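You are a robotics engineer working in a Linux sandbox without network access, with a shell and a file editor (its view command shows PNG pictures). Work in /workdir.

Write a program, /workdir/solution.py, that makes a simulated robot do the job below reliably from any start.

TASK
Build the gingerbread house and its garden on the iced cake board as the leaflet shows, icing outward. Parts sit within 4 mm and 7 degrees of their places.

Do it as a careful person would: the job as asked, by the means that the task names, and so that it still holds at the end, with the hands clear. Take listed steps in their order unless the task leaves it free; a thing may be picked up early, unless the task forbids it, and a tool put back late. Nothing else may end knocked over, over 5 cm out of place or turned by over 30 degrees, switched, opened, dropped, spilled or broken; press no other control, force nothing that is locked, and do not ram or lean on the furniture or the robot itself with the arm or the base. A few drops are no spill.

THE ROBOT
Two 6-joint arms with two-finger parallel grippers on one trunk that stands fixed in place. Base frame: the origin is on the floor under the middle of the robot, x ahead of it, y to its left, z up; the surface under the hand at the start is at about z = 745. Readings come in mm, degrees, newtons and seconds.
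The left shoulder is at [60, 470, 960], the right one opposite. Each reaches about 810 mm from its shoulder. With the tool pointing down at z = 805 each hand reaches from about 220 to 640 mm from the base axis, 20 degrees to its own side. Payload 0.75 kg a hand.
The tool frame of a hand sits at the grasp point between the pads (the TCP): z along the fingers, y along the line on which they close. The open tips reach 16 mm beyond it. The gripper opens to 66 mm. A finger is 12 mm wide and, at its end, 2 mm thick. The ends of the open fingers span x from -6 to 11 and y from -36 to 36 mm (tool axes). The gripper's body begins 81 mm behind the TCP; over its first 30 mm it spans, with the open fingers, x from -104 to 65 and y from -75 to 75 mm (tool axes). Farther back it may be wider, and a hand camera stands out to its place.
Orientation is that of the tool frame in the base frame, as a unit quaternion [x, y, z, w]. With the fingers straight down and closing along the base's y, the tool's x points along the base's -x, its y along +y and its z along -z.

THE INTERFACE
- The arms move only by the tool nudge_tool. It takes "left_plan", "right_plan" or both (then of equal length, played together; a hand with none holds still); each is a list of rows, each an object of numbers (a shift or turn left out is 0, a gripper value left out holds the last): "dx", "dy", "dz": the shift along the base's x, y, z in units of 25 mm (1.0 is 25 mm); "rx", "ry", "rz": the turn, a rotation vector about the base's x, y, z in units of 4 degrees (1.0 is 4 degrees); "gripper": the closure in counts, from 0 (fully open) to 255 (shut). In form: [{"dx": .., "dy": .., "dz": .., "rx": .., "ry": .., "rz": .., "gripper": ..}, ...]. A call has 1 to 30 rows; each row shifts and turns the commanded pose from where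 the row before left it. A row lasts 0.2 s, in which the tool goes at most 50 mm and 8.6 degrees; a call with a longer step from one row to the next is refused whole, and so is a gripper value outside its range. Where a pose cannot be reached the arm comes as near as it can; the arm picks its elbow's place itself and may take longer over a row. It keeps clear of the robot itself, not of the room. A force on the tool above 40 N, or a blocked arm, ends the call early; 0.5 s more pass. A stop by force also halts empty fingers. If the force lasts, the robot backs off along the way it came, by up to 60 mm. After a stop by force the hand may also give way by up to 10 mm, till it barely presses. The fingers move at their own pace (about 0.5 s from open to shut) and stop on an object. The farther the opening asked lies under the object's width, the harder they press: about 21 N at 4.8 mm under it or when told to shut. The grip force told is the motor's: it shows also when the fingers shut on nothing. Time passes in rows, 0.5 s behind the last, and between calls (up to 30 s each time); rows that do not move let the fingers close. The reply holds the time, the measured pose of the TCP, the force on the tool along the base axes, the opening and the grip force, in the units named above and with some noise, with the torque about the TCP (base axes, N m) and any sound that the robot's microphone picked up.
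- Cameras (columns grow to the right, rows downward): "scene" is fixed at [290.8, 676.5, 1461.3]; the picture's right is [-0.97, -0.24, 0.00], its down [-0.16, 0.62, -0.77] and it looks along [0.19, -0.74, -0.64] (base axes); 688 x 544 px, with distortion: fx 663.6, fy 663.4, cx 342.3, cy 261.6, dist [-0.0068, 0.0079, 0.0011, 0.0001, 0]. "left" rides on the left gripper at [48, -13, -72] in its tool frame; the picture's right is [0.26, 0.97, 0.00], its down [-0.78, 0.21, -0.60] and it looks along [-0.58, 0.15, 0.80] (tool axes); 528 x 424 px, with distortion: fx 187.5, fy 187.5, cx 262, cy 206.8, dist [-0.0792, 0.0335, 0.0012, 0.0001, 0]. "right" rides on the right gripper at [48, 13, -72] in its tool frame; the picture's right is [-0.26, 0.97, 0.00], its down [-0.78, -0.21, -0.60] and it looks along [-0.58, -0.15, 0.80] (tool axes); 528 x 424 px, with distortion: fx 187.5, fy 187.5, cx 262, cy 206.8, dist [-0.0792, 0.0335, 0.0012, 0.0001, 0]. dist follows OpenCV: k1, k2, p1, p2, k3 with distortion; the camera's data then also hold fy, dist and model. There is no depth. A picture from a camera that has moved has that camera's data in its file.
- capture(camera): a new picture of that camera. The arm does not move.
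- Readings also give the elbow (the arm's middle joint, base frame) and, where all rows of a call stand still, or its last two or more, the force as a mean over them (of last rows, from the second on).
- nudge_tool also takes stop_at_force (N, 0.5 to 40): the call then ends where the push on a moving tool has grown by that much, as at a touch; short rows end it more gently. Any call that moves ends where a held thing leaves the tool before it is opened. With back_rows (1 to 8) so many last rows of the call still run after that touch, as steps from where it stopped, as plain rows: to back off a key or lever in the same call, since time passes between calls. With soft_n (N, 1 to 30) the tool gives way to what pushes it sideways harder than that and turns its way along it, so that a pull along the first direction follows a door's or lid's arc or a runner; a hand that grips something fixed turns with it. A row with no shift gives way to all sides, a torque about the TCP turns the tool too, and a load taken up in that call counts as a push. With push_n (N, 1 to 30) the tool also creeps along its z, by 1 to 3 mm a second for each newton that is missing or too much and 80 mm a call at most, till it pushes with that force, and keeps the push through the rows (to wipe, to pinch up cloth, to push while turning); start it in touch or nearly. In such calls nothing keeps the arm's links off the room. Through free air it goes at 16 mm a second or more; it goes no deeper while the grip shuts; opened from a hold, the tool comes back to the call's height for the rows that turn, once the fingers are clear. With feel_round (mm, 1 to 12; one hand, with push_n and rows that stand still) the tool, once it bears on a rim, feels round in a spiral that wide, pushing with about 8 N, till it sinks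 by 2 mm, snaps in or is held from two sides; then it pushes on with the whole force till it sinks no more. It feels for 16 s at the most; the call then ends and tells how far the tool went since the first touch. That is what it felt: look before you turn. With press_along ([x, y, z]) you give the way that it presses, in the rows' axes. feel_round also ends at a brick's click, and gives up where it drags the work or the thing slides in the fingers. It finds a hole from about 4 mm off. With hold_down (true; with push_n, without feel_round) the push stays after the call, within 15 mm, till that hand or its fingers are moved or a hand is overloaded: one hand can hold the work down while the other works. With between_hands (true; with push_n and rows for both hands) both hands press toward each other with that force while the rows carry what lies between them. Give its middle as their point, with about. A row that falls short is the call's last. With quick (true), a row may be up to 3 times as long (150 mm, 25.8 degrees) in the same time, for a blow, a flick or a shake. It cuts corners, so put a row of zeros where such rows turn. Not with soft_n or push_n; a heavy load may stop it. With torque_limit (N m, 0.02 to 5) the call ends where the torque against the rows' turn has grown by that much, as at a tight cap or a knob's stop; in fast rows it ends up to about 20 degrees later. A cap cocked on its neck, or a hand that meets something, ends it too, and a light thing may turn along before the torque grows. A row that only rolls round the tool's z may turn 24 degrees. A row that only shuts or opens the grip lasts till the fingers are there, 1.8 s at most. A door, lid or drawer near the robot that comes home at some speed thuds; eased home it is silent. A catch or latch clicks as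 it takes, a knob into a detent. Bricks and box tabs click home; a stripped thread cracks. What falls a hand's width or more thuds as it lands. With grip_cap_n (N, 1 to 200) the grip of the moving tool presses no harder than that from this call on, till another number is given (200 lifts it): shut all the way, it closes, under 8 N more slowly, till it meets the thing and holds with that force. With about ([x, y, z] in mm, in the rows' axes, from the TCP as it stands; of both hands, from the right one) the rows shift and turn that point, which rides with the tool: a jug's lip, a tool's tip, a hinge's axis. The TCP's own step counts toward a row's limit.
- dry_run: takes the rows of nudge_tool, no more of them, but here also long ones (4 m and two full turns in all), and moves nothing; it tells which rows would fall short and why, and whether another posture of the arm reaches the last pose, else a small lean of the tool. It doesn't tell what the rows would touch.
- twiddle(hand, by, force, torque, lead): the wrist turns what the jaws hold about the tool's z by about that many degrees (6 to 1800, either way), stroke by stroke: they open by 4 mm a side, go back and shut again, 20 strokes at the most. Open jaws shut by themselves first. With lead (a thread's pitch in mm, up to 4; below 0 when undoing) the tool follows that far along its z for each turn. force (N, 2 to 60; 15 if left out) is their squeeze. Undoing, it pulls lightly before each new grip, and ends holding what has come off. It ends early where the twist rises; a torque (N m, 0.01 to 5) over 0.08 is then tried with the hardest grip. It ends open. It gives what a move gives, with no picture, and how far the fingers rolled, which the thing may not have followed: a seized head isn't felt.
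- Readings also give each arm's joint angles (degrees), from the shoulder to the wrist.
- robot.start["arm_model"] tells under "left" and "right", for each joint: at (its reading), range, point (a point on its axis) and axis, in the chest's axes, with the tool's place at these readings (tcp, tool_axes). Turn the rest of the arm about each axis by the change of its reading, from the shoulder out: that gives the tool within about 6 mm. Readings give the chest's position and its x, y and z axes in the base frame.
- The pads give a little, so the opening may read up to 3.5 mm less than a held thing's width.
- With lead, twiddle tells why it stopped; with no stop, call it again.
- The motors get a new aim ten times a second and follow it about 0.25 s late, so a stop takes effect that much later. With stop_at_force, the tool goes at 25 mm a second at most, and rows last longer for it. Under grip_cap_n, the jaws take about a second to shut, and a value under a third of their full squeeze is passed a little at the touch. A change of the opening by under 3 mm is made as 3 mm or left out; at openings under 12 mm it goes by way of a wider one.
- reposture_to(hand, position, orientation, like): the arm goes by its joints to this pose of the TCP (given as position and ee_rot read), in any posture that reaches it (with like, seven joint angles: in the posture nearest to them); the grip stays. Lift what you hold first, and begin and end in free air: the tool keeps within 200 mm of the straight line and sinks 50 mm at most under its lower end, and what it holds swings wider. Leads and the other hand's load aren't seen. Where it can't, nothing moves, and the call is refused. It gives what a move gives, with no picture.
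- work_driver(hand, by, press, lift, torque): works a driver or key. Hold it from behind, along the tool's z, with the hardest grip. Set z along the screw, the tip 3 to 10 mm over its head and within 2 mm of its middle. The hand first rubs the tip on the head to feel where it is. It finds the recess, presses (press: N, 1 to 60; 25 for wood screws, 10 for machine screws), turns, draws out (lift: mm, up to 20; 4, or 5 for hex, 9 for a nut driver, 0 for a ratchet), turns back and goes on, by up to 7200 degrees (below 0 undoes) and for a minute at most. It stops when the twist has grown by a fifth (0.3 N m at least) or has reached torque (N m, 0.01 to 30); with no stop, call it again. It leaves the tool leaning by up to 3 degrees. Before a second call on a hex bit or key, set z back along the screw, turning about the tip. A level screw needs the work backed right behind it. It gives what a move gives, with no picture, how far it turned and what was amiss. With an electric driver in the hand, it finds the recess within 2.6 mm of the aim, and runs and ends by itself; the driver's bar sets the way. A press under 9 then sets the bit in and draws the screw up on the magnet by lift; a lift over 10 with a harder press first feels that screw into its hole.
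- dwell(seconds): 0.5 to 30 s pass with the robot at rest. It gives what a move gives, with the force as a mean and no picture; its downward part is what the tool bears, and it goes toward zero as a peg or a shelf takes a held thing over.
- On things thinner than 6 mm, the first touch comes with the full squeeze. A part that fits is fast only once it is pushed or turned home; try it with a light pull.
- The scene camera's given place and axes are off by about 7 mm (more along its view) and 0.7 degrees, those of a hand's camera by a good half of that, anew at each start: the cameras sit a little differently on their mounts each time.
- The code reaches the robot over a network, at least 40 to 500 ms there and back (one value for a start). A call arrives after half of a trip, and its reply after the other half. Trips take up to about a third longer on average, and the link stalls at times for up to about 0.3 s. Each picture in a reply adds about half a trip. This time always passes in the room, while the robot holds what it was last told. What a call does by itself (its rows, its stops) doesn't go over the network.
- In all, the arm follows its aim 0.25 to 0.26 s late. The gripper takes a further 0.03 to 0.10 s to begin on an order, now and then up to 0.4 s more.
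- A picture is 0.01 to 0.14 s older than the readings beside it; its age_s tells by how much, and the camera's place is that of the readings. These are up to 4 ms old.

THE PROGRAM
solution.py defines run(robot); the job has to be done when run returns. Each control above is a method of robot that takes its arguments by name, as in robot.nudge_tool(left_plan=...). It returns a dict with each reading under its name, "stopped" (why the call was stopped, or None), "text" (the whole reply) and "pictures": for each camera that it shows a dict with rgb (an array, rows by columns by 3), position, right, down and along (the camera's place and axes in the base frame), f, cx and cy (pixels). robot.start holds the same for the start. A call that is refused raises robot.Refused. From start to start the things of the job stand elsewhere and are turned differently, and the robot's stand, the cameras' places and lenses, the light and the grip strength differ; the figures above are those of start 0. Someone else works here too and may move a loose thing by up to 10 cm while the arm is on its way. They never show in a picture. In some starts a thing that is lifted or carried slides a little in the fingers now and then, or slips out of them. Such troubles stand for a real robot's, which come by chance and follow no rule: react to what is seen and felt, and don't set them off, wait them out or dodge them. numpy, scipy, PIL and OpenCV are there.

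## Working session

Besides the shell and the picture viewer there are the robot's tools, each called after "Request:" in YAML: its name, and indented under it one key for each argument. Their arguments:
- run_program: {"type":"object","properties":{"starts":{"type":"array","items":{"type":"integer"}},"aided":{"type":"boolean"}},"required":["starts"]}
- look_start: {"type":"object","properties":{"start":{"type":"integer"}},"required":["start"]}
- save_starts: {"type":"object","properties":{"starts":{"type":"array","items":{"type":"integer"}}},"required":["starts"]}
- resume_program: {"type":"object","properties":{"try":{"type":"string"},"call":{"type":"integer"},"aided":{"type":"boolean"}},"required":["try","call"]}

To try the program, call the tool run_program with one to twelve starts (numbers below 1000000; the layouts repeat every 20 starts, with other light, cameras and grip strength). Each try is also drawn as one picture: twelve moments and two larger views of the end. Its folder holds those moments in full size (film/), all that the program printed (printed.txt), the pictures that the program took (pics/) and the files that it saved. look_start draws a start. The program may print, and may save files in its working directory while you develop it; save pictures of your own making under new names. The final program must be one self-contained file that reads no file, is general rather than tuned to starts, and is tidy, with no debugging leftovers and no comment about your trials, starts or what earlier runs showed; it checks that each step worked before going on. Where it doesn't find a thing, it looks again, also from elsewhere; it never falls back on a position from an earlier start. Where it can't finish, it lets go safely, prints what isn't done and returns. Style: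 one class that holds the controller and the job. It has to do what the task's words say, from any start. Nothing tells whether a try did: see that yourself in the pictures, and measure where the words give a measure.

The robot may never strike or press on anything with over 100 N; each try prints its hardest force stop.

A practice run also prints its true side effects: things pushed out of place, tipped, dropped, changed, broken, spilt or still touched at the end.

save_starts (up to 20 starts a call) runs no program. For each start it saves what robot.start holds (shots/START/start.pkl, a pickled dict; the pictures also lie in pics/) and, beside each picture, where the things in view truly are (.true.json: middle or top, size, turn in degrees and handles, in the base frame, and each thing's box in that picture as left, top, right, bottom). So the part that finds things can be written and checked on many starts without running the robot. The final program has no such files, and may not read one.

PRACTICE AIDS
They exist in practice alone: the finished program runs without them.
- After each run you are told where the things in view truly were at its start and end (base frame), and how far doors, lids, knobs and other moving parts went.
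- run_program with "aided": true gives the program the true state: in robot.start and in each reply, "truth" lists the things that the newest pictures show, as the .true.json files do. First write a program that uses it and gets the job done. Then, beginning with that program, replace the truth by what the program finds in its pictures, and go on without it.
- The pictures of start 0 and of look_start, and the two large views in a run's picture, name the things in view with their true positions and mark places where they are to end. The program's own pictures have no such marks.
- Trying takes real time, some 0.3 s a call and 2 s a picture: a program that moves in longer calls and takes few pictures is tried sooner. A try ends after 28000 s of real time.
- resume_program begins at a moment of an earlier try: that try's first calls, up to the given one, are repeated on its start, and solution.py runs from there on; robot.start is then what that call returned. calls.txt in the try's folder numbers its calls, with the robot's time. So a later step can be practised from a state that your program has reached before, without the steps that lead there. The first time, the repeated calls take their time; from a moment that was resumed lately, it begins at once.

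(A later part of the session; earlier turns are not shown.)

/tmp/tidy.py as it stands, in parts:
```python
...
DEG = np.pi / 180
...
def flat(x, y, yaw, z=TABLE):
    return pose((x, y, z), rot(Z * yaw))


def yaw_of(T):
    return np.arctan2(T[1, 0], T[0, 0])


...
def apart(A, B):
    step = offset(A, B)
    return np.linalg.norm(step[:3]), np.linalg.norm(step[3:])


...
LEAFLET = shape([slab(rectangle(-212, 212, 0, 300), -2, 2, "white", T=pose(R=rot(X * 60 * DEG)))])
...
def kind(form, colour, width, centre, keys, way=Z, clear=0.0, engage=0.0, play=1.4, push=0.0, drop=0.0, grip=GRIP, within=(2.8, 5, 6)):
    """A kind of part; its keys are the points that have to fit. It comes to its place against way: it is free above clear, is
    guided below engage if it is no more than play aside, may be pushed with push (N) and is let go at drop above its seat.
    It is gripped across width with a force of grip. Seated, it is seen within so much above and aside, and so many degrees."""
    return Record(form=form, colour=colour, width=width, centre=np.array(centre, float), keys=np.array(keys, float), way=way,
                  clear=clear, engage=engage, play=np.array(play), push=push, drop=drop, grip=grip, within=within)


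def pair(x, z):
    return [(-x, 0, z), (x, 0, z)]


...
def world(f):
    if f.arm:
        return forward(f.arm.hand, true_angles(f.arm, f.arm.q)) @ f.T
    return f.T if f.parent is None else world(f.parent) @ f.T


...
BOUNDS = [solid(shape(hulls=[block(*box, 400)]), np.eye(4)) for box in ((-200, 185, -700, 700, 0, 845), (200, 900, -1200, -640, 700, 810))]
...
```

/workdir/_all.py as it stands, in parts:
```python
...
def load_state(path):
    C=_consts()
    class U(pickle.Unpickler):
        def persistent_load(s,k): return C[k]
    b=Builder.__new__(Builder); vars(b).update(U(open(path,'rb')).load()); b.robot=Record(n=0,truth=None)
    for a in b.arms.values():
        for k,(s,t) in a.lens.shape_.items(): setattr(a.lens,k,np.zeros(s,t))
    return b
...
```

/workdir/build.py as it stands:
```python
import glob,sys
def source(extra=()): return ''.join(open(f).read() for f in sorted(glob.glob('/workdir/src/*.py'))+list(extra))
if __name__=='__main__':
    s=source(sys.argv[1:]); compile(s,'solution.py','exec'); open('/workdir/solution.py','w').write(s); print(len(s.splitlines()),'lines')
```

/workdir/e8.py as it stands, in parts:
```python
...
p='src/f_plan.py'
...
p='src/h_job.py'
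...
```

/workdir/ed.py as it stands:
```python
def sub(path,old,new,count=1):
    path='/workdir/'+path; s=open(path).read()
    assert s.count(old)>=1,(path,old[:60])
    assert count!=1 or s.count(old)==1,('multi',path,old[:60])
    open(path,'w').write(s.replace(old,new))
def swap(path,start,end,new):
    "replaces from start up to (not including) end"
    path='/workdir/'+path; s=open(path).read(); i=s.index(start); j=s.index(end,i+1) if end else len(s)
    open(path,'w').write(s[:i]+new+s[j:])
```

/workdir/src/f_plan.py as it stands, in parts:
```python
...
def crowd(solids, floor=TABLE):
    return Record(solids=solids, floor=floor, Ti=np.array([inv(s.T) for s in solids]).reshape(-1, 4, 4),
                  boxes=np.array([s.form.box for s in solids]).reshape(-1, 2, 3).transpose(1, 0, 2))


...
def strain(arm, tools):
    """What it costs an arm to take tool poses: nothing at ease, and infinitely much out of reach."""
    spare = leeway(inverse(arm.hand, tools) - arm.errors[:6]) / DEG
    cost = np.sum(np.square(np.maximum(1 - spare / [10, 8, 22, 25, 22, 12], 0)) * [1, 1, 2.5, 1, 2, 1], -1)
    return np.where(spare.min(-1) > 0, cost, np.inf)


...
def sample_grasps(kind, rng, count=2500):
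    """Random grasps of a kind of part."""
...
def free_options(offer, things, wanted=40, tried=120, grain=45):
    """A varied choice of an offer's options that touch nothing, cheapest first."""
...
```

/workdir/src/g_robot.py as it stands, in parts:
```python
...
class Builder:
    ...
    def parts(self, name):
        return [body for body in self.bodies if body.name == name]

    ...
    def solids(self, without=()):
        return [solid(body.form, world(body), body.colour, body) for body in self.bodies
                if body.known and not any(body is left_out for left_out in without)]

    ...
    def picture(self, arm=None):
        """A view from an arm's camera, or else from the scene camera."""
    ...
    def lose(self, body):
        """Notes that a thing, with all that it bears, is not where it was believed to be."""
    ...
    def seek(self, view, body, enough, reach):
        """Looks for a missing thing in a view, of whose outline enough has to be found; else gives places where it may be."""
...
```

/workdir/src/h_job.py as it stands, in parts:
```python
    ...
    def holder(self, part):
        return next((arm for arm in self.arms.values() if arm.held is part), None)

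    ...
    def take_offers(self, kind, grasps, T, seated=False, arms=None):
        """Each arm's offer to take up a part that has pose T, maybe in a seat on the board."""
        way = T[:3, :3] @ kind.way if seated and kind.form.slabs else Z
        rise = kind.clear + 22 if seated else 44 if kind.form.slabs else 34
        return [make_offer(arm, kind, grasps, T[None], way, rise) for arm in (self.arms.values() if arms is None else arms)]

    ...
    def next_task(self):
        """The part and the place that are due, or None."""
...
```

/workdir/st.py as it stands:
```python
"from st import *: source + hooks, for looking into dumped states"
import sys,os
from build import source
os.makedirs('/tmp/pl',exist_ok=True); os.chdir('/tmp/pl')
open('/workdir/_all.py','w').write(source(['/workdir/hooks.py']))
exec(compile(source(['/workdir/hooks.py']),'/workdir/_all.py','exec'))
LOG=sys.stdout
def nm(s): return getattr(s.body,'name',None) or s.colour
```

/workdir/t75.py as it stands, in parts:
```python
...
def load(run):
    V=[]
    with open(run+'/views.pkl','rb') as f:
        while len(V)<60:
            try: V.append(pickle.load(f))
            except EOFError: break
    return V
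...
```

```bash
cd /workdir && cat > /tmp/chk.py <<'E'
import numpy as np
D={
1015:"386,-98,91;w355,-145,788,1;d398,-98,823,91;r354,-137,853,1;w354,-53,788,-179;n310,-99,823,-89;r355,-60,853,-179;g405,17,794,91;t406,17,802,1;g408,-213,794,-89;t409,-213,802,1;s354,-98,893,91;l434,-138,780,0;l434,-60,780,0;R471,-167,770,0;Y470,-97,770,0",
1016:"378,85,177;w422,50,788,86;d379,96,823,177;r415,50,853,86;w330,55,788,-94;n374,8,823,-3;r337,54,853,-94;g494,98,794,177;t495,98,802,-93;g264,111,794,-3;t264,111,802,-93;s376,53,893,-4;l340,135,780,0;l421,129,780,0;R453,164,770,0;Y382,169,770,0",
1017:"484,46,-122;w487,-11,788,-32;d474,51,823,-122;r532,60,853,148;w535,67,788,148;n548,5,823,58;r491,-5,852,-32;g529,153,794,-122;t530,154,802,-32;g406,-41,794,58;t407,-41,802,147;s512,27,893,58;l422,37,780,0;l467,105,780,0;R450,149,770,0;Y413,90,770,0",
1018:"510,-133,-88;w541,-86,788,-178;d498,-133,823,-88;r541,-93,853,-179;w544,-178,788,2;n587,-131,823,92;r544,-171,853,1;g486,-19,794,-88;t487,-18,802,2;g494,-249,794,-88;t495,-249,802,-178;s542,-132,893,-89;l463,-94,780,0;l465,-174,780,0;R424,-66,770,0;Y427,-136,770,0",
1019:"404,59,109;w358,92,788,-161;d415,63,823,109;r387,12,853,19;w388,5,788,19;n332,34,823,-71;r360,85,853,-161;g386,174,794,-71;t387,173,802,-161;g460,-43,794,-71;t460,-43,802,19;s374,49,893,109;l437,112,780,0;l461,39,780,0;R506,19,770,0;Y483,87,770,0",
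1020:"387,-81,-4;w344,-46,788,-94;d387,-93,823,-4;r351,-47,853,-94;w436,-53,788,86;n393,-5,823,176;r429,-52,853,-94;g501,-109,794,176;t501,-108,802,86;g271,-92,794,-4;t272,-91,802,-93;s390,-49,893,-4;l424,-130,780,0;l342,-126,780,0;R311,-160,770,0;Y381,-165,770,0",
1021:"399,116,-179;w446,84,788,91;d400,127,823,-179;r439,84,853,91;w354,83,788,-89;n401,40,823,1;r362,82,853,-89;g514,136,794,2;t515,136,802,-88;g284,136,794,1;t284,137,802,-88;s400,84,893,1;l439,162,780,0;l357,162,780,0;R467,200,770,0;Y398,199,770,0",
1022:"514,-58,-99;w553,-17,788,170;d502,-55,823,-100;r551,-24,853,170;w538,-108,788,-10;n589,-70,823,81;r540,-101,852,-10;g513,59,794,-99;t514,58,802,172;g476,-168,794,-99;t476,-168,802,-9;s545,-62,893,-100;l471,-9,780,0;l460,-90,780,0;R442,25,770,0;Y430,-45,770,0",
1023:"489,-112,-90;w521,-66,788,180;d477,-111,823,-90;r522,-73,853,179;w521,-158,788,0;n566,-112,823,89;r520,-150,853,-1;g470,3,794,90;t470,-227,802,0;g469,-227,794,-90;t471,4,802,1;s520,-112,893,-91;l441,-150,780,0;l441,-72,780,0;R405,-42,770,0;Y405,-112,770,0",
1024:"359,35,84;w332,84,788,174;d371,34,823,85;r323,0,853,-6;w323,-7,788,-6;n284,43,823,-96;r331,77,853,174;g390,147,794,84;t391,146,802,174;g368,-81,794,84;t368,-81,802,-5;s327,39,893,84;l403,-9,780,0;l409,69,780,0;R436,-43,770,0;Y442,27,770,0"}
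P=dict(w=[(46,32,788,90,360),(-46,32,788,-90,360)],d=[(0,-12.5,823,0,360)],n=[(0,76.5,823,180,360)],r=[(39,32,853,90,360),(-39,32,853,-90,360)],g=[(115,-20,794,0,180),(-115,-20,794,0,180)],t=[(115,-20,802,90,180),(-115,-20,802,90,180)],s=[(0,32,893,0,180)],l=[(40,-48,780,0,0),(-40,-48,780,0,0)],R=[(-70,-84,770,0,0)],Y=[(0,-84,770,0,0)])
for k,v in D.items():
    v=v.split(';'); bx,by,a=map(float,v[0].split(',')); c,s=np.cos(np.radians(a)),np.sin(np.radians(a)); out=[]
    for e in v[1:]:
        x,y,z,t=map(float,e[1:].split(',')); p=np.array([c*(x-bx)+s*(y-by),-s*(x-bx)+c*(y-by),z])
        q=min(P[e[0]],key=lambda q:np.linalg.norm(p-q[:3])); m=q[4]
        out.append((np.linalg.norm(p-q[:3]),abs((t-a-q[3]+m/2)%m-m/2) if m else 0,e[0]))
    print(k,'worst mm %.1f %s'%(max(out)[0],max(out)[2]),' worst deg',max((o[1],o[2]) for o in out))
E
python /tmp/chk.py; ls runs/025_start1020/film; for s in 1020 1021; do ls runs/025_start$s/pics | grep png | sort -n | tail -8 | tr '\n' ' '; done
```

```text
1015 worst mm 2.9 l  worst deg (0.0, 'w')
1016 worst mm 1.9 l  worst deg (1.0, 'w')
1017 worst mm 2.5 l  worst deg (1.0, 't')
1018 worst mm 2.5 l  worst deg (1.0, 's')
1019 worst mm 2.6 l  worst deg (0.0, 'w')
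1020 worst mm 2.2 t  worst deg (180.0, 'r')
1021 worst mm 3.0 t  worst deg (1.0, 't')
1022 worst mm 2.7 l  worst deg (1.0, 'w')
1023 worst mm 2.2 t  worst deg (1.0, 't')
1024 worst mm 2.1 l  worst deg (1.0, 't')
00_0s.png
01_523s.png
02_898s.png
03_1107s.png
04_1173s.png
05_1275s.png
06_1346s.png
07_1371s.png
08_1431s.png
09_1480s.png
10_1533s.png
11_1586s.png
1215_right.png 1216_scene.png 1223_left.png 1224_right.png 1225_scene.png 1227_right.png 1229_right.png 1232_left.png 1461_scene.png 1463_right.png 1464_scene.png 1467_left.png 1468_scene.png 1470_left.png 1471_scene.png 1473_right.png 
```

View /workdir/runs/025_start1020/film.png

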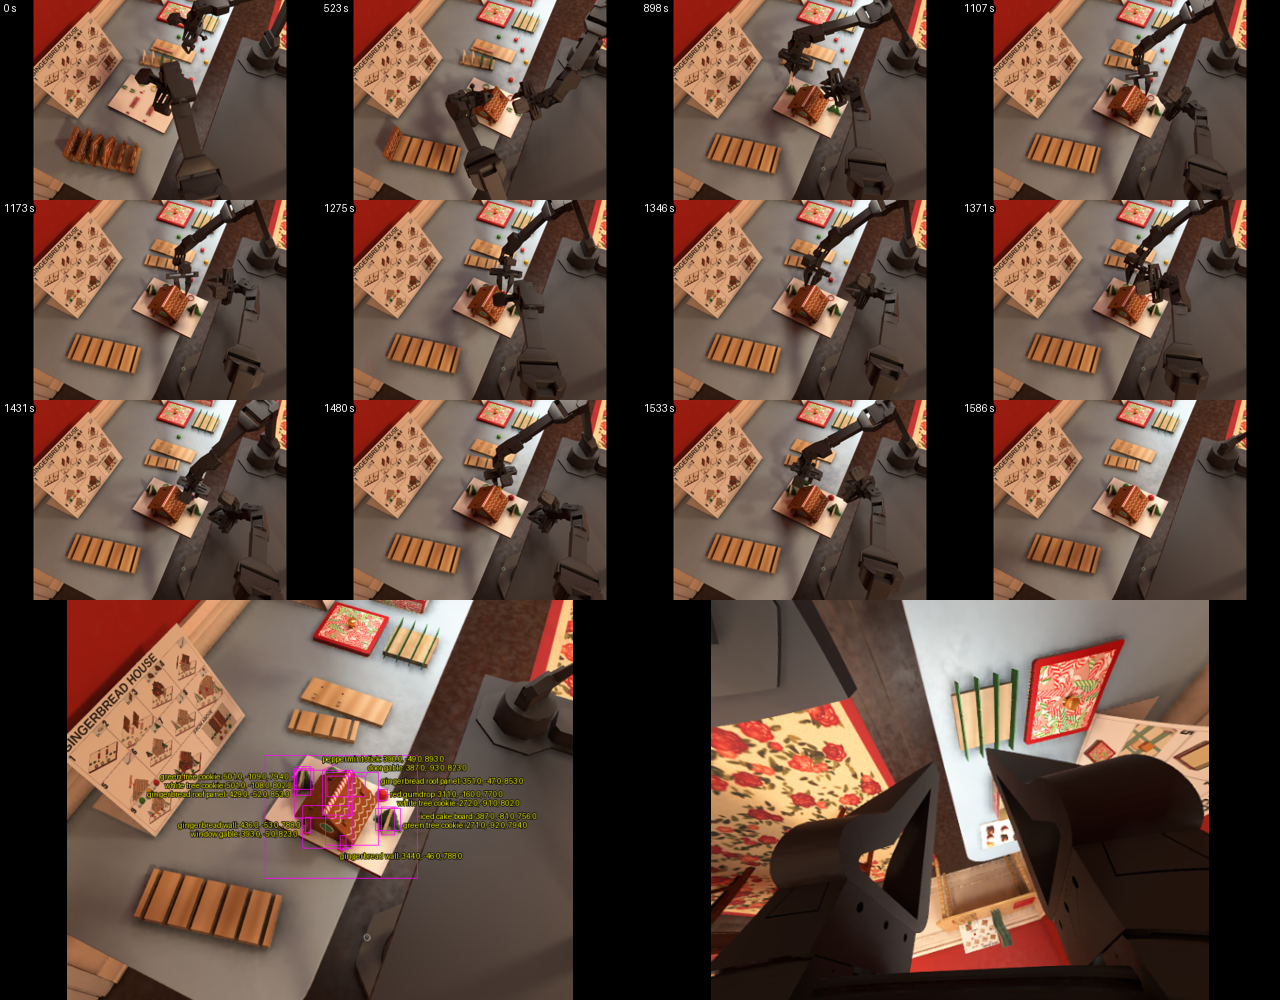

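```bash
cd /workdir && python - <<'E'
import glob,cv2,numpy as np
def num(f): return int(f.split('/')[-1].split('_')[0])
fs=sorted(glob.glob('/workdir/runs/025_start1020/pics/*.png'),key=num)
sel=[f for f in fs if 'scene' not in f][-3:]
ims=[]
for f in sel:
    im=cv2.imread(f); cv2.putText(im,f.split('/')[-1][:-4],(5,20),0,.7,(255,255,255),2); ims.append(im)
sc=[f for f in fs if 'scene' in f]
row=[]
for f in [f for f in sc if num(f)>330][:60:3][:16]:
    im=cv2.imread(f)[200:480,60:460].copy(); im=cv2.resize(im,(396,277)); cv2.putText(im,f.split('/')[-1][:-4],(5,20),0,.7,(255,255,255),2); row.append(im)
cv2.imwrite('/tmp/m.png',np.hstack(ims))
cv2.imwrite('/tmp/m2.png',np.vstack([np.hstack(row[i:i+4]) for i in range(0,12,4)]))
print([num(f) for f in sc if 250<num(f)<620])
E
grep -n -A56 "def candidates" src/g_robot.py | cut -c1-170; grep -n -A14 "def find_missing" src/g_robot.py | cut -c1-170
```

```text
[261, 285, 288, 293, 306, 321, 335, 358, 361, 366, 378, 390, 394, 416, 420, 425, 446, 451, 455, 467, 476, 496, 503, 508, 516, 525, 547, 550, 555, 565, 578, 601, 605, 610]
444:    def candidates(self, view, body, reach):
445-        """The poses on the table, within reach of its last place, in which a missing thing has the right colours in a view."""
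446-        known = explained(view, self.scene() + [solid(NEAR_BEADS, world(self.board), "pink")] * self.board.known)
447-        area = np.array(PART_AREA if body.kind else LEAFLET_AREA if body.form is LEAFLET else HOLDER_AREA)
448-        if body.last is not None:
449-            area[:, :2] = np.clip(body.last[:2] + np.array([[-reach], [reach]]), *PART_AREA[:, :2])
450-        found = []
451-        for rest in lying_poses(body.form):
452-            probe = make_probe([solid(member.form, rest if member is body else rest @ member.T) for member in self.family(body)], self.rng)
453-            ring = ring_round(body.form, rest, self.rng) if body.kind else None
454-            found += [(score, flat(*place, self.level(place[None])[0]) @ rest)
455-                      for place, score in spot(view, probe, ring, known, self.level, area, self.rng)]
456-        found = sorted((pair for pair in found if all(apart(pair[1], T)[0] > 40 for T in body.ghosts)), key=lambda pair: -pair[0])
457-        return [T for score, T in found[:8 if body.form is LEAFLET else 4] if score > max(0.12, found[0][0] / 2)]
458-
459-    def seek(self, view, body, enough, reach):
460-        """Looks for a missing thing in a view, of whose outline enough has to be found; else gives places where it may be."""
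461-        trials, leads, best, most = body.haunts + [(None, T) for T in self.candidates(view, body, reach)], [], None, 0
462-        for member in self.family(body):
463-            member.known = True
464-        for parent, T in trials:
465-            for turn in (0, np.pi) if body.name in HOLDERS else (0,):
466-                kept = snapshot(self.belief)
467-                good, sought, shown = self.try_pose(view, body, parent, T @ flat(0, 0, turn, 0))
468-                if good >= max(enough * sought, 9 if body.kind else 60) and shown > 0.6 and 2 * good - sought > most:
469-                    best, most = snapshot(self.belief), 2 * good - sought
470-                promising = good >= max(0.5 * sought, 5 if body.kind else 30)
471-                leads += [world(body)[:3, 3]] * promising
472-                restore(self.belief, kept)
473-                if not promising:
474-                    break
475-        if best:
476-            restore(self.belief, best)
477-        for member in self.family(body):
478-            member.known = best is not None
479-        view.T = world(view.frame)
480-        return [] if best else leads
481-
482-    def hunt(self, bodies):
483-        """Looks for missing things, by turns from the scene camera and from ever new places of the hands."""
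484-        def near(places, reach):
485-            return np.any([np.linalg.norm((points - place)[:, :2], axis=1) < reach for place in places] or [False], 0)
486-
487-        points = lifted(np.mgrid[250:780:35, -600:440:35].reshape(2, -1).T, TABLE + 15)
488-        unseen, leads = 1.0 + 20 * near([body.last for body in bodies if body.last is not None], 130) + 0 * points[:, 0], []
489-        for look in range(24):
490-            if all(body.known for body in bodies):
491-                return
492-            if look == 1:
493-                for arm in self.arms.values():
494-                    self.retire(arm)
495-            if look and look % 2 == 0:
496-                view, seen = self.overlook(points, unseen * (1 + 25 * near(leads, 40 if bodies[0].kind else 110)))
497-                unseen *= 1 - 0.85 * seen
498-            else:
499-                view = self.picture()
500-            self.examine(view, [s.body for s in self.solids() if not self.holder(s.body)])
507:    def find_missing(self):
508-        """Finds the big things first, and the red gumdrop last, when no lollipop can be taken for it."""
509-        lost = [body for body in self.bodies if not body.known and body.parent is None]
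510-        self.hunt([body for body in lost if not body.kind])
511-        for arm in self.arms.values():
512-            self.calibrate(arm)
513-        for red in (False, True):
514-            self.hunt([body for body in lost if body.kind and (body.name == "red gumdrop") == red])
```

View /tmp/m.png

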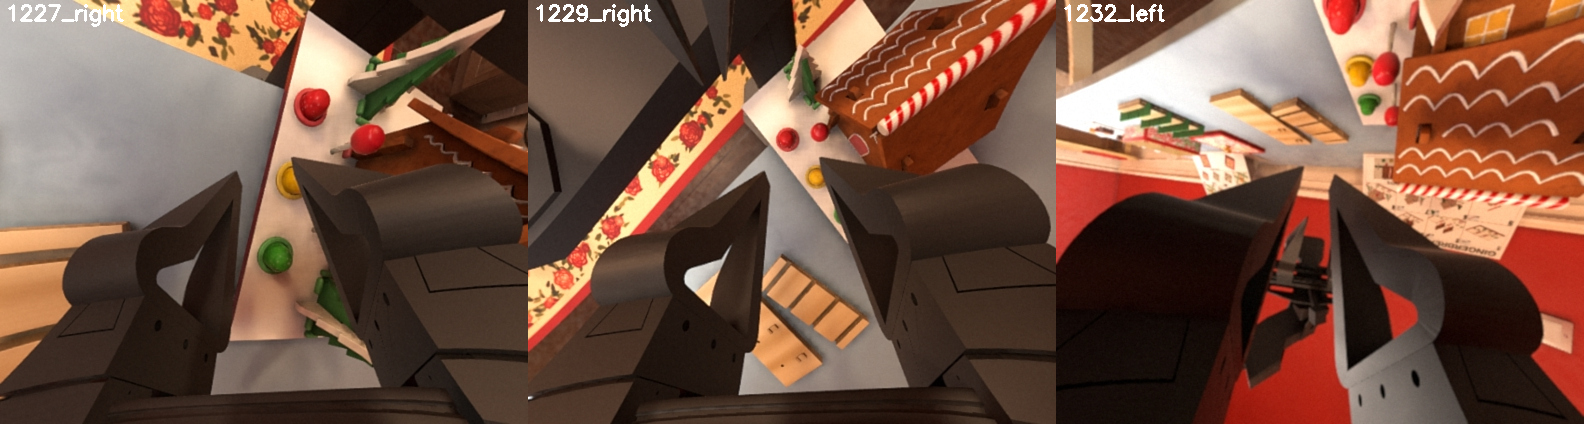

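View /tmp/m2.png

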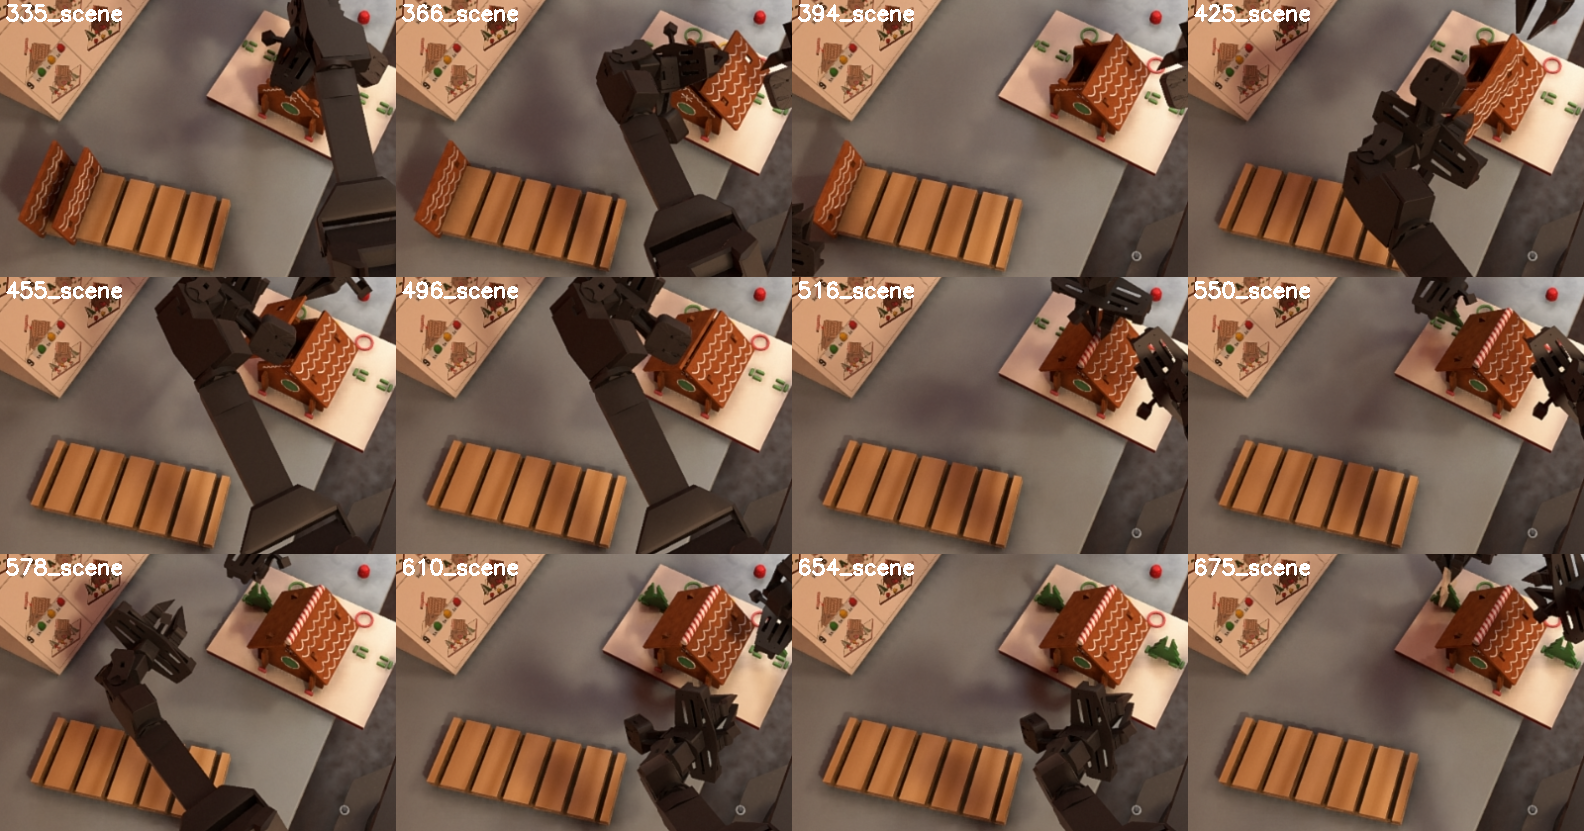

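```bash
cd /workdir && grep -n -A16 "^def lying_poses" src/*.py | cut -d- -f3- | cut -c1-170; grep -n -A22 "def try_pose" src/g_robot.py | cut -c1-170; sed -n 500,506p src/g_robot.py; grep -n -B1 -A9 "^HOLDERS" src/bb_parts.py | cut -c1-190; grep -n "haunts" src/*.py | cut -c1-170; sed -n 385,412p runs/025_start1020/calls.txt | tr '\n' ';'; ls runs/025_start1020/pics | grep png | sort -n | awk -F_ '$1>383 && $1<430' | tr '\n' ' '
python - <<'E'
import glob,cv2,numpy as np
def num(f): return int(f.split('/')[-1].split('_')[0])
fs=sorted(glob.glob('/workdir/runs/025_start1020/pics/*.png'),key=num)
sel=[f for f in fs if 389<num(f)<430][:12]
ims=[]
for f in sel:
    im=cv2.resize(cv2.imread(f),(396,318)); cv2.putText(im,f.split('/')[-1][:-4],(5,20),0,.7,(255,255,255),2); ims.append(im)
while len(ims)%4: ims.append(ims[0]*0)
cv2.imwrite('/tmp/m.png',np.vstack([np.hstack(ims[i:i+4]) for i in range(0,len(ims),4)]))
E
```

```text
src/e_find.py:92:def lying_poses(form):
    """The poses in which a thing rests on a level top."""
    if form is LOLLIPOP:
        return [pose(Z * 11, rot(X * 79.9 * DEG))]
    if form is STICK:
        return [shifted(UPRIGHT, Z * 6)]
    if any(form is kind.form for kind in KINDS.values()) and form.slabs:
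        return [pose()] + [pose(Z * 3.5, rot(X * side * 90 * DEG)) @ pose(-form.middle) for side in (-1, 1)]
    return [pose(-Z * form.box[0, 2].round())]


431:    def try_pose(self, view, body, parent, T):
432-        """Fits a missing thing to a view from pose T on, which changes the belief.
433-        Tells how many points of its outline were found and were looked for, and what share of it is in sight."""
434-        upright, members = np.abs(T[2, :3]) > 0.9, self.family(body)
435-        set_frame(self.belief, body, T, six(2.5, 2.5) if parent else six(np.where(upright, 1.2, 40), np.where(upright, 20, 0.3)), parent)
436-        groups = fit(self.belief, [view], members, self.scene, (8, 5, 4, 2.5))
437-        good, sought = support(groups)
438-        if body.form is LOLLIPOP:
439-            good = min(good, int(sought * stem_share(groups, 12)[0] * 1.3))
440-        points = self.rng.choice(np.concatenate([apply(world(member), member.form.balls[:, :3]) for member in members]), 100)
441-        others = [s for s in self.scene() if not any(s.body is member for member in members)]
442-        return good, sought, np.mean(in_sight(view, others, points))
443-
444-    def candidates(self, view, body, reach):
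445-        """The poses on the table, within reach of its last place, in which a missing thing has the right colours in a view."""
446-        known = explained(view, self.scene() + [solid(NEAR_BEADS, world(self.board), "pink")] * self.board.known)
447-        area = np.array(PART_AREA if body.kind else LEAFLET_AREA if body.form is LEAFLET else HOLDER_AREA)
448-        if body.last is not None:
449-            area[:, :2] = np.clip(body.last[:2] + np.array([[-reach], [reach]]), *PART_AREA[:, :2])
450-        found = []
451-        for rest in lying_poses(body.form):
452-            probe = make_probe([solid(member.form, rest if member is body else rest @ member.T) for member in self.family(body)], self.rng)
453-            ring = ring_round(body.form, rest, self.rng) if body.kind else None
            self.examine(view, [s.body for s in self.solids() if not self.holder(s.body)])
            for body in bodies:
                if not body.known:
                    body.ghosts = body.ghosts if look < 14 else []
                    leads += self.seek(view, body, (0.9 if body.form is LEAFLET else 0.78) - 0.007 * look, 125 + 2 * look ** 2)
        raise Setback(" and ".join(body.name for body in bodies if not body.known) + " not found")

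139-# What the holders bring: the kind of part and its pose on the holder.
140:HOLDERS = {
141-    "panel rack": (PANEL_RACK, [(name, pose((0, y, 8))) for name, y in
142-                                zip(("wall", "wall", "door gable", "window gable", "roof", "roof"), PANEL_SLOTS)]),
143-    "tree rack": (TREE_RACK, [(name, pose((0, y, 8))) for name, y in
144-                              zip(("green tree", "green tree", "white tree", "white tree"), TREE_SLOTS)]),
145-    "candy board": (CANDY_BOARD, [("stick", pose((-25, 51.5, 23)) @ UPRIGHT)]),
146-}
147-
148-
src/g_robot.py:111:                                     known=False, last=None, haunts=[], ghosts=[], misses=0, place=None, seat=None, turn=None, stopovers=0,
src/g_robot.py:416:            body.haunts = [(body.parent, body.T)]
src/g_robot.py:461:        trials, leads, best, most = body.haunts + [(None, T) for T in self.candidates(view, body, reach)], [], None, 0
src/h_job.py:71:            part.haunts = [(part.parent, part.T)]
src/h_job.py:97:            part.ghosts, part.haunts, part.misses = part.ghosts + [world(part)], [], 0
src/h_job.py:208:        base, arm.exit, part.haunts = self.surroundings(part), world(arm.tool), [(self.board, part.seat)]
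385 565.2 s reposture_to;386 566.0 s reposture_to;387 566.9 s reposture_to;388 567.7 s reposture_to;389 568.5 s reposture_to;390 569.3 s reposture_to;391 569.4 s capture;392 569.5 s capture;393 570.9 s reposture_to;394 575.4 s nudge_tool;395 575.5 s capture;396 575.6 s capture;397 584.7 s nudge_tool;398 588.6 s nudge_tool;399 588.7 s capture;400 588.9 s capture;401 589.0 s capture;402 590.6 s reposture_to;403 591.5 s reposture_to;404 592.3 s reposture_to;405 593.2 s reposture_to;406 594.0 s reposture_to;407 594.8 s reposture_to;408 595.6 s reposture_to;409 596.4 s reposture_to;410 599.0 s nudge_tool;411 600.4 s nudge_tool;412 601.2 s reposture_to;388_left.png 389_right.png 390_scene.png 393_left.png 394_scene.png 397_left.png 415_left.png 416_scene.png 419_left.png 420_scene.png 423_right.png 424_left.png 425_scene.png 
```

View /tmp/m.png

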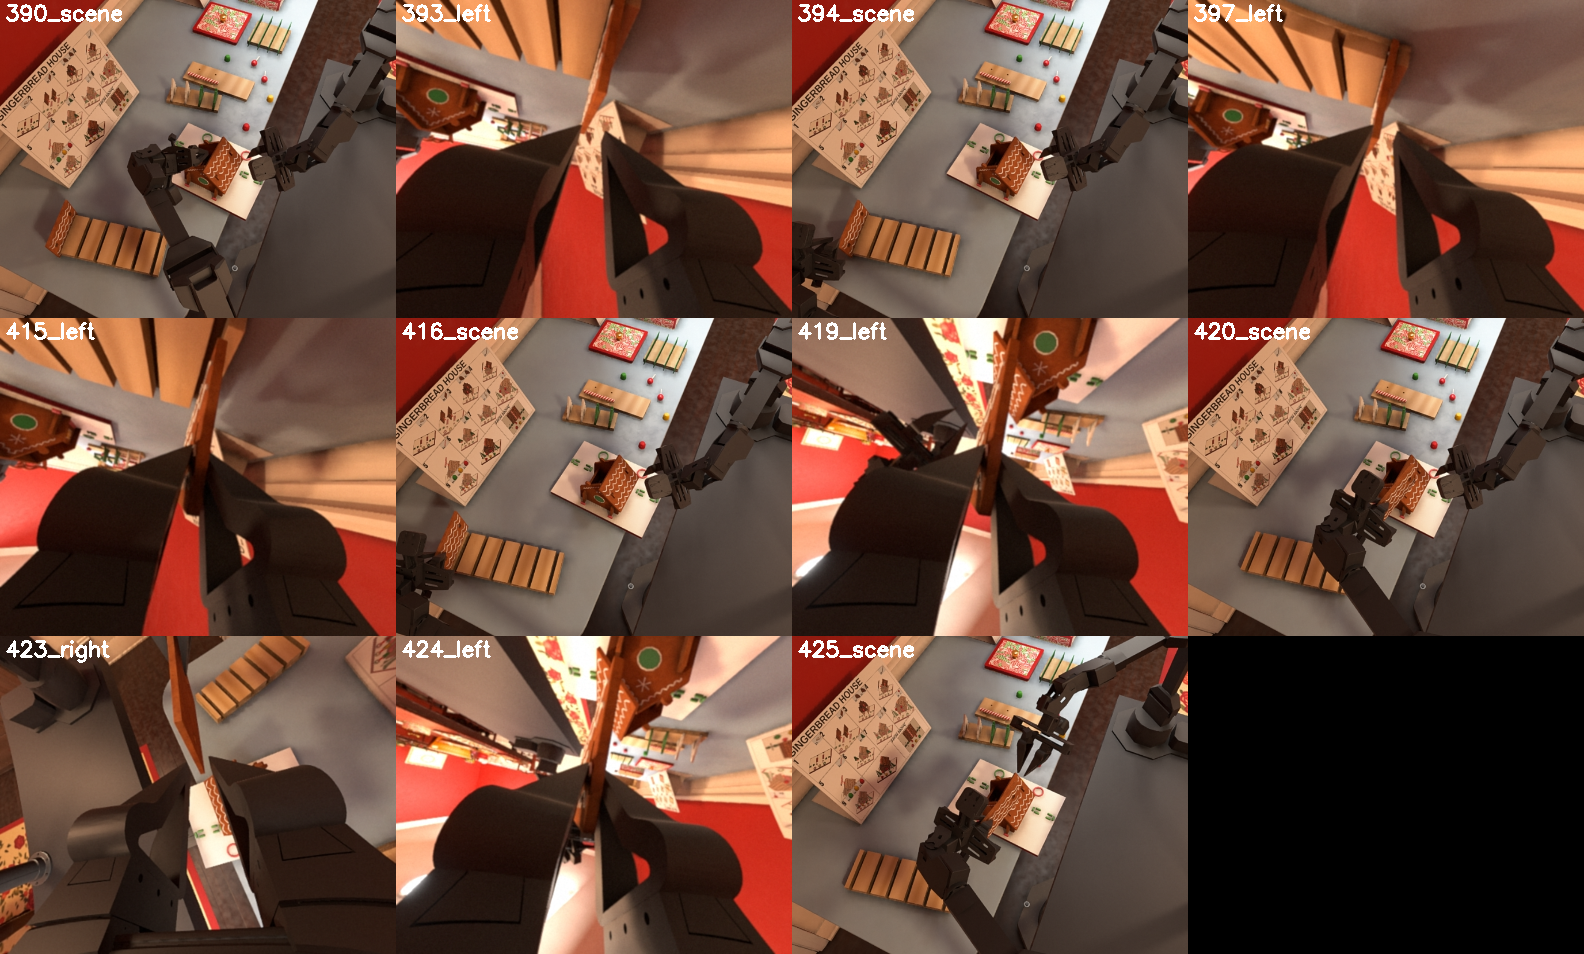

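View /workdir/runs/025_start1021/film.png

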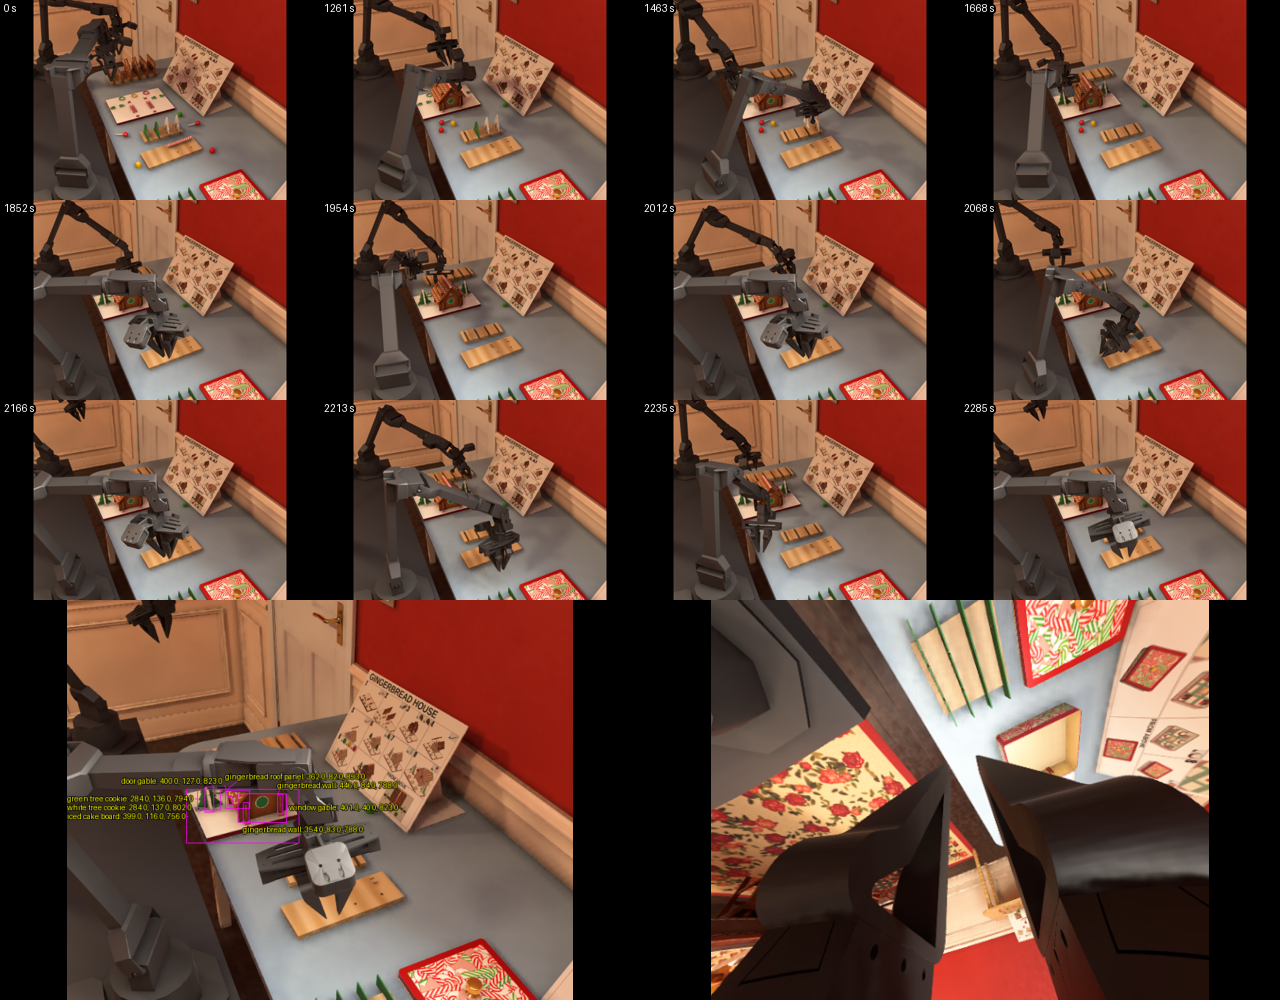

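```bash
cd /workdir && python - <<'E'
from ed import *
sub('src/g_robot.py','''        found = sorted((pair for pair in found if all(apart(pair[1], T)[0] > 40 for T in body.ghosts)), key=lambda pair: -pair[0])
        return [T for score, T in found[:8 if body.form is LEAFLET else 4] if score > max(0.12, found[0][0] / 2)]
''','''        found = sorted((pair for pair in found if all(apart(pair[1], T)[0] > 40 for T in body.ghosts)), key=lambda pair: -pair[0])
        return [faced(body, T) for score, T in found[:8 if body.form is LEAFLET else 4] if score > max(0.12, found[0][0] / 2)]
''')
sub('src/e_find.py','''def lying_poses(form):''','''def faced(body, T):
    """A pose for a missing thing. The outline of a standing cookie does not tell its iced side, so it faces as it last did."""
    backward = body.kind and body.form.slabs and T[2, 2] > 0.9 and T[:3, 1] @ world(body)[:3, 1] < 0
    return T @ flat(0, 0, np.pi, 0) if backward else T


def lying_poses(form):''')
E
cat > /tmp/d5.py <<'E'
import sys; sys.path.insert(0,'/workdir')
from st import *
import json,glob
np.set_printoptions(precision=1,suppress=True,linewidth=200)
fs=sorted(glob.glob('/workdir/runs/025_start1021/pics/*_scene.png'),key=lambda f:int(f.split('/')[-1].split('_')[0]))
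ims=[]
for f in [fs[0]]+fs[-12::2]:
    d=json.load(open(f[:-3]+'json')) if os.path.exists(f[:-3]+'json') else d
    im=cv2.imread(f).astype(int); m=((im[...,1]-im[...,2]>15)&(im[...,1]-im[...,0]>15)).astype(np.uint8); m[:,:370]=0; m[400:]=0
    n,l,s,c=cv2.connectedComponentsWithStats(m)
    for k in range(1,n):
        if s[k,4]>20:
            r=np.array(d['right'])*(c[k,0]-d['cx'])/d['f']+np.array(d['down'])*(c[k,1]-d['cy'])/d['f']+d['along']; p=np.array(d['position']); print(f[-14:],c[k],s[k,4],p+r*(755-p[2])/r[2])
b=load_state(sorted(glob.glob('/workdir/runs/022_start101/st*.pkl'))[-1])
for x in b.bodies:
    if not x.kind: print(x.name,world(x)[:3,3],yaw_of(world(x))/DEG)
print(LEAFLET.box)
hs=[f for f in sorted(glob.glob('/workdir/runs/025_start1021/pics/*.png'),key=lambda f:int(f.split('/')[-1].split('_')[0])) if 'scene' not in f][-6:]
cv2.imwrite('/tmp/m.png',np.vstack([np.hstack([cv2.imread(f) for f in hs[i:i+3]]) for i in (0,3)]))
E
OMP_NUM_THREADS=1 python /tmp/d5.py
```

```text
/000_scene.png [397.6 310.8] 137 [607.7 -88.9 755. ]
1431_scene.png [411.5 284.1] 115 [672.1 -22.6 755. ]
1438_scene.png [411.5 283.7] 122 [672.7 -21.5 755. ]
1453_scene.png [411.6 283.7] 103 [673.  -21.4 755. ]
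1461_scene.png [411.7 283.3] 112 [673.8 -20.2 755. ]
1468_scene.png [411.4 283.7] 113 [672.5 -21.4 755. ]
Traceback (most recent call last):
  File "/tmp/d5.py", line 14, in <module>
    b=load_state(sorted(glob.glob('/workdir/runs/022_start101/st*.pkl'))[-1])
  File "/workdir/_all.py", line 2792, in load_state
    for a in b.arms.values():
             ^^^^^^
AttributeError: 'Builder' object has no attribute 'arms'. Did you mean: 'parts'?
```

View /tmp/m.png

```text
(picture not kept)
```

```bash
cd /workdir && cat > /tmp/d6.py <<'E'
import sys; sys.path.insert(0,'/workdir')
from st import *
import json,glob,time
np.set_printoptions(precision=2,suppress=True,linewidth=200)
b=load_state(sorted(glob.glob('/workdir/runs/021_start81/st*.pkl'))[-2])
for x in b.bodies:
    if not x.kind: print(x.name,world(x)[:3,3],yaw_of(world(x))/DEG)
part=b.parts('green gumdrop')[0]; kind=part.kind
things=crowd(b.solids([part])+BOUNDS)
for x,y in ((608,-89),(640,-50),(660,-30),(668,-24),(673,-21),(680,-15)):
    T=flat(x,y,0)
    g=sample_grasps(kind,b.rng,25000)
    for o in b.take_offers(kind,g,T):
        ok=np.isfinite(o.cost[0]); tools=o.tools[0]
        r0=np.isfinite(strain(o.arm,tools))
        fo=free_options(o,things,5) if ok.any() else []
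        print(x,y,o.arm.hand,'reach',r0.sum(),'tilts',(np.arccos(-tools[r0,2,2])/DEG).min().round() if r0.any() else None,'offer',ok.sum(),'free',[(round(f.cost,1),round(np.arccos(-(T@f.G)[2,2])/DEG)) for f in fo])
E
OMP_NUM_THREADS=1 python /tmp/d6.py; grep -n -A8 "^def leeway\|^def inverse" src/*.py | cut -d- -f3- | cut -c1-170; grep -n "^LIMITS\|^RANGE" -A2 src/*.py; grep -n "gumdrop" src/bb_parts.py | cut -c1-200
```

```text
board [386.47  76.59 758.59] 179.37204555989334
leaflet [696.1   32.23 749.65] -86.4532369001863
panel rack [498.16 358.91 744.74] -90.76522728647194
tree rack [ 467.39 -203.95  743.73] -92.64056843296491
candy board [ 454.37 -330.43  745.13] -88.44533181731266
608 -89 left reach 0 tilts None offer 0 free []
608 -89 right reach 3353 tilts 20.0 offer 3220 free [(np.float64(0.1), 28), (np.float64(0.1), 29), (np.float64(0.1), 30), (np.float64(0.1), 30), (np.float64(0.1), 30)]
640 -50 left reach 0 tilts None offer 0 free []
640 -50 right reach 856 tilts 39.0 offer 784 free [(np.float64(1.0), 41), (np.float64(1.1), 40), (np.float64(1.1), 42), (np.float64(1.2), 41), (np.float64(1.2), 42)]
660 -30 left reach 0 tilts None offer 0 free []
660 -30 right reach 0 tilts None offer 0 free []
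668 -24 left reach 0 tilts None offer 0 free []
668 -24 right reach 0 tilts None offer 0 free []
673 -21 left reach 0 tilts None offer 0 free []
673 -21 right reach 0 tilts None offer 0 free []
680 -15 left reach 0 tilts None offer 0 free []
680 -15 right reach 0 tilts None offer 0 free []
src/a_geom.py:120:def inverse(hand, T):
    """Joint angles for tool poses; beyond reach the arm comes out straight."""
    w = T[..., :3, 3] - T[..., :3, 2] * HAND - SHOULDER[hand]
    bend = np.arccos(np.clip((np.sum(w * w, -1) - UPPER ** 2 - FORE ** 2) / (2 * UPPER * FORE), -1, 1))
    heading = np.arctan2(w[..., 1], w[..., 0])
    lean = np.arctan2(np.hypot(w[..., 0], w[..., 1]), w[..., 2]) - np.arctan2(FORE * np.sin(bend), UPPER + FORE * np.cos(bend))
    c, s, cp, sp = np.cos(heading), np.sin(heading), np.cos(lean + bend), np.sin(lean + bend)
    M = np.moveaxis(np.array([[c * cp, s * cp, -sp], [-s, c, 0 * c], [c * sp, s * sp, cp]]), (0, 1), (-2, -1)) @ T[..., :3, :3]
    return np.stack([heading, lean - ELBOW_BEND, bend + ELBOW_BEND, np.arctan2(M[..., 1, 2], M[..., 0, 2]),

src/a_geom.py:132:def leeway(q):
    """How far joint angles lie within the ranges that keep the arm bent and its wrist off the singular pose."""
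    return np.minimum(q - DEG * np.array([-150, -100, 24, -165, 11, -171]), DEG * np.array([150, 67, 160, 165, 122, 171]) - q)


68:def gumdrop(colour):
119:    **{f"{name} gumdrop": kind(gumdrop(colour), colour, 22, (0, 0, 12.5), [Z * 0], clear=6, engage=6, drop=5.5, grip=5,
134:    ("red gumdrop", [on_board(-70, -84)]),
135:    ("yellow gumdrop", [on_board(0, -84)]),
136:    ("green gumdrop", [on_board(70, -84)]),
```

```bash
cd /workdir && cat > /tmp/d7.py <<'E'
import sys; sys.path.insert(0,'/workdir')
from st import *
import st,json,glob,io
st.LOG=io.StringIO()
def num(f): return int(os.path.basename(f).split('_')[0])
old=st.faced; res={}
for run in sys.argv[1:]:
    sc=sorted(glob.glob(f'/workdir/runs/{run}/pics/*_scene.png'),key=num)
    for f in sorted(glob.glob(f'/workdir/runs/{run}/st0*.pkl'))[1:]:
        b=load_state(f); task=b.next_task()
        if not task or task[0].kind.colour!='ginger' or b.holder(task[0]): continue
        n=int(f[-8:-4]); pic=[p for p in sc if num(p)<=n+2][-1]
        for name,fn in (('before',lambda body,T:T),('after',old)):
            st.faced=fn; b=load_state(f); part=b.next_task()[0]; T0=world(part)
            start=pickle.load(open(f'/workdir/runs/{run}/start.pkl','rb')); p=dict(start['pictures']['scene']); p['rgb']=cv2.imread(pic)[...,::-1].copy()
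            b.robot=Record(capture=lambda camera:dict(pictures={'scene':p}),n=0,Refused=KeyError)
            b.lose(part); part.haunts=[]
            view=b.picture(); b.seek(view,part,0.7,125)
            out='not found' if not part.known else 'lying' if world(part)[2,2]<.9 else 'right' if world(part)[:3,1]@T0[:3,1]>0 else 'FLIPPED'
            res[name,out]=res.get((name,out),0)+1
print(sorted(res.items()))
E
export OMP_NUM_THREADS=1; (timeout 200 python /tmp/d7.py 023_start100 023_start103 023_start104 > /tmp/o1 2>&1 & timeout 200 python /tmp/d7.py 023_start106 023_start107 023_start111 > /tmp/o2 2>&1; wait); for f in /tmp/o1 /tmp/o2; do tail -n 4 $f | cut -c1-250; done
python - <<'E'
import glob,cv2,numpy as np
def num(f): return int(f.split('/')[-1].split('_')[0])
ims=[]
for s in (1015,1016,1017,1018,1019,1022,1023,1024):
    fs=sorted(glob.glob(f'/workdir/runs/025_start{s}/pics/*.png'),key=num)
    for f in [f for f in fs if 'scene' not in f][-3:]:
        im=cv2.resize(cv2.imread(f),(330,265),interpolation=cv2.INTER_AREA); cv2.putText(im,str(s),(5,20),0,.7,(255,255,255),2); ims.append(im)
cv2.imwrite('/tmp/m3.png',np.vstack([np.hstack(ims[i:i+6]) for i in range(0,24,6)]))
E
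```

```text
[(('after', 'not found'), 9), (('after', 'right'), 7), (('before', 'FLIPPED'), 5), (('before', 'not found'), 8), (('before', 'right'), 3)]
[(('after', 'not found'), 14), (('after', 'right'), 1), (('before', 'not found'), 14), (('before', 'right'), 1)]
```

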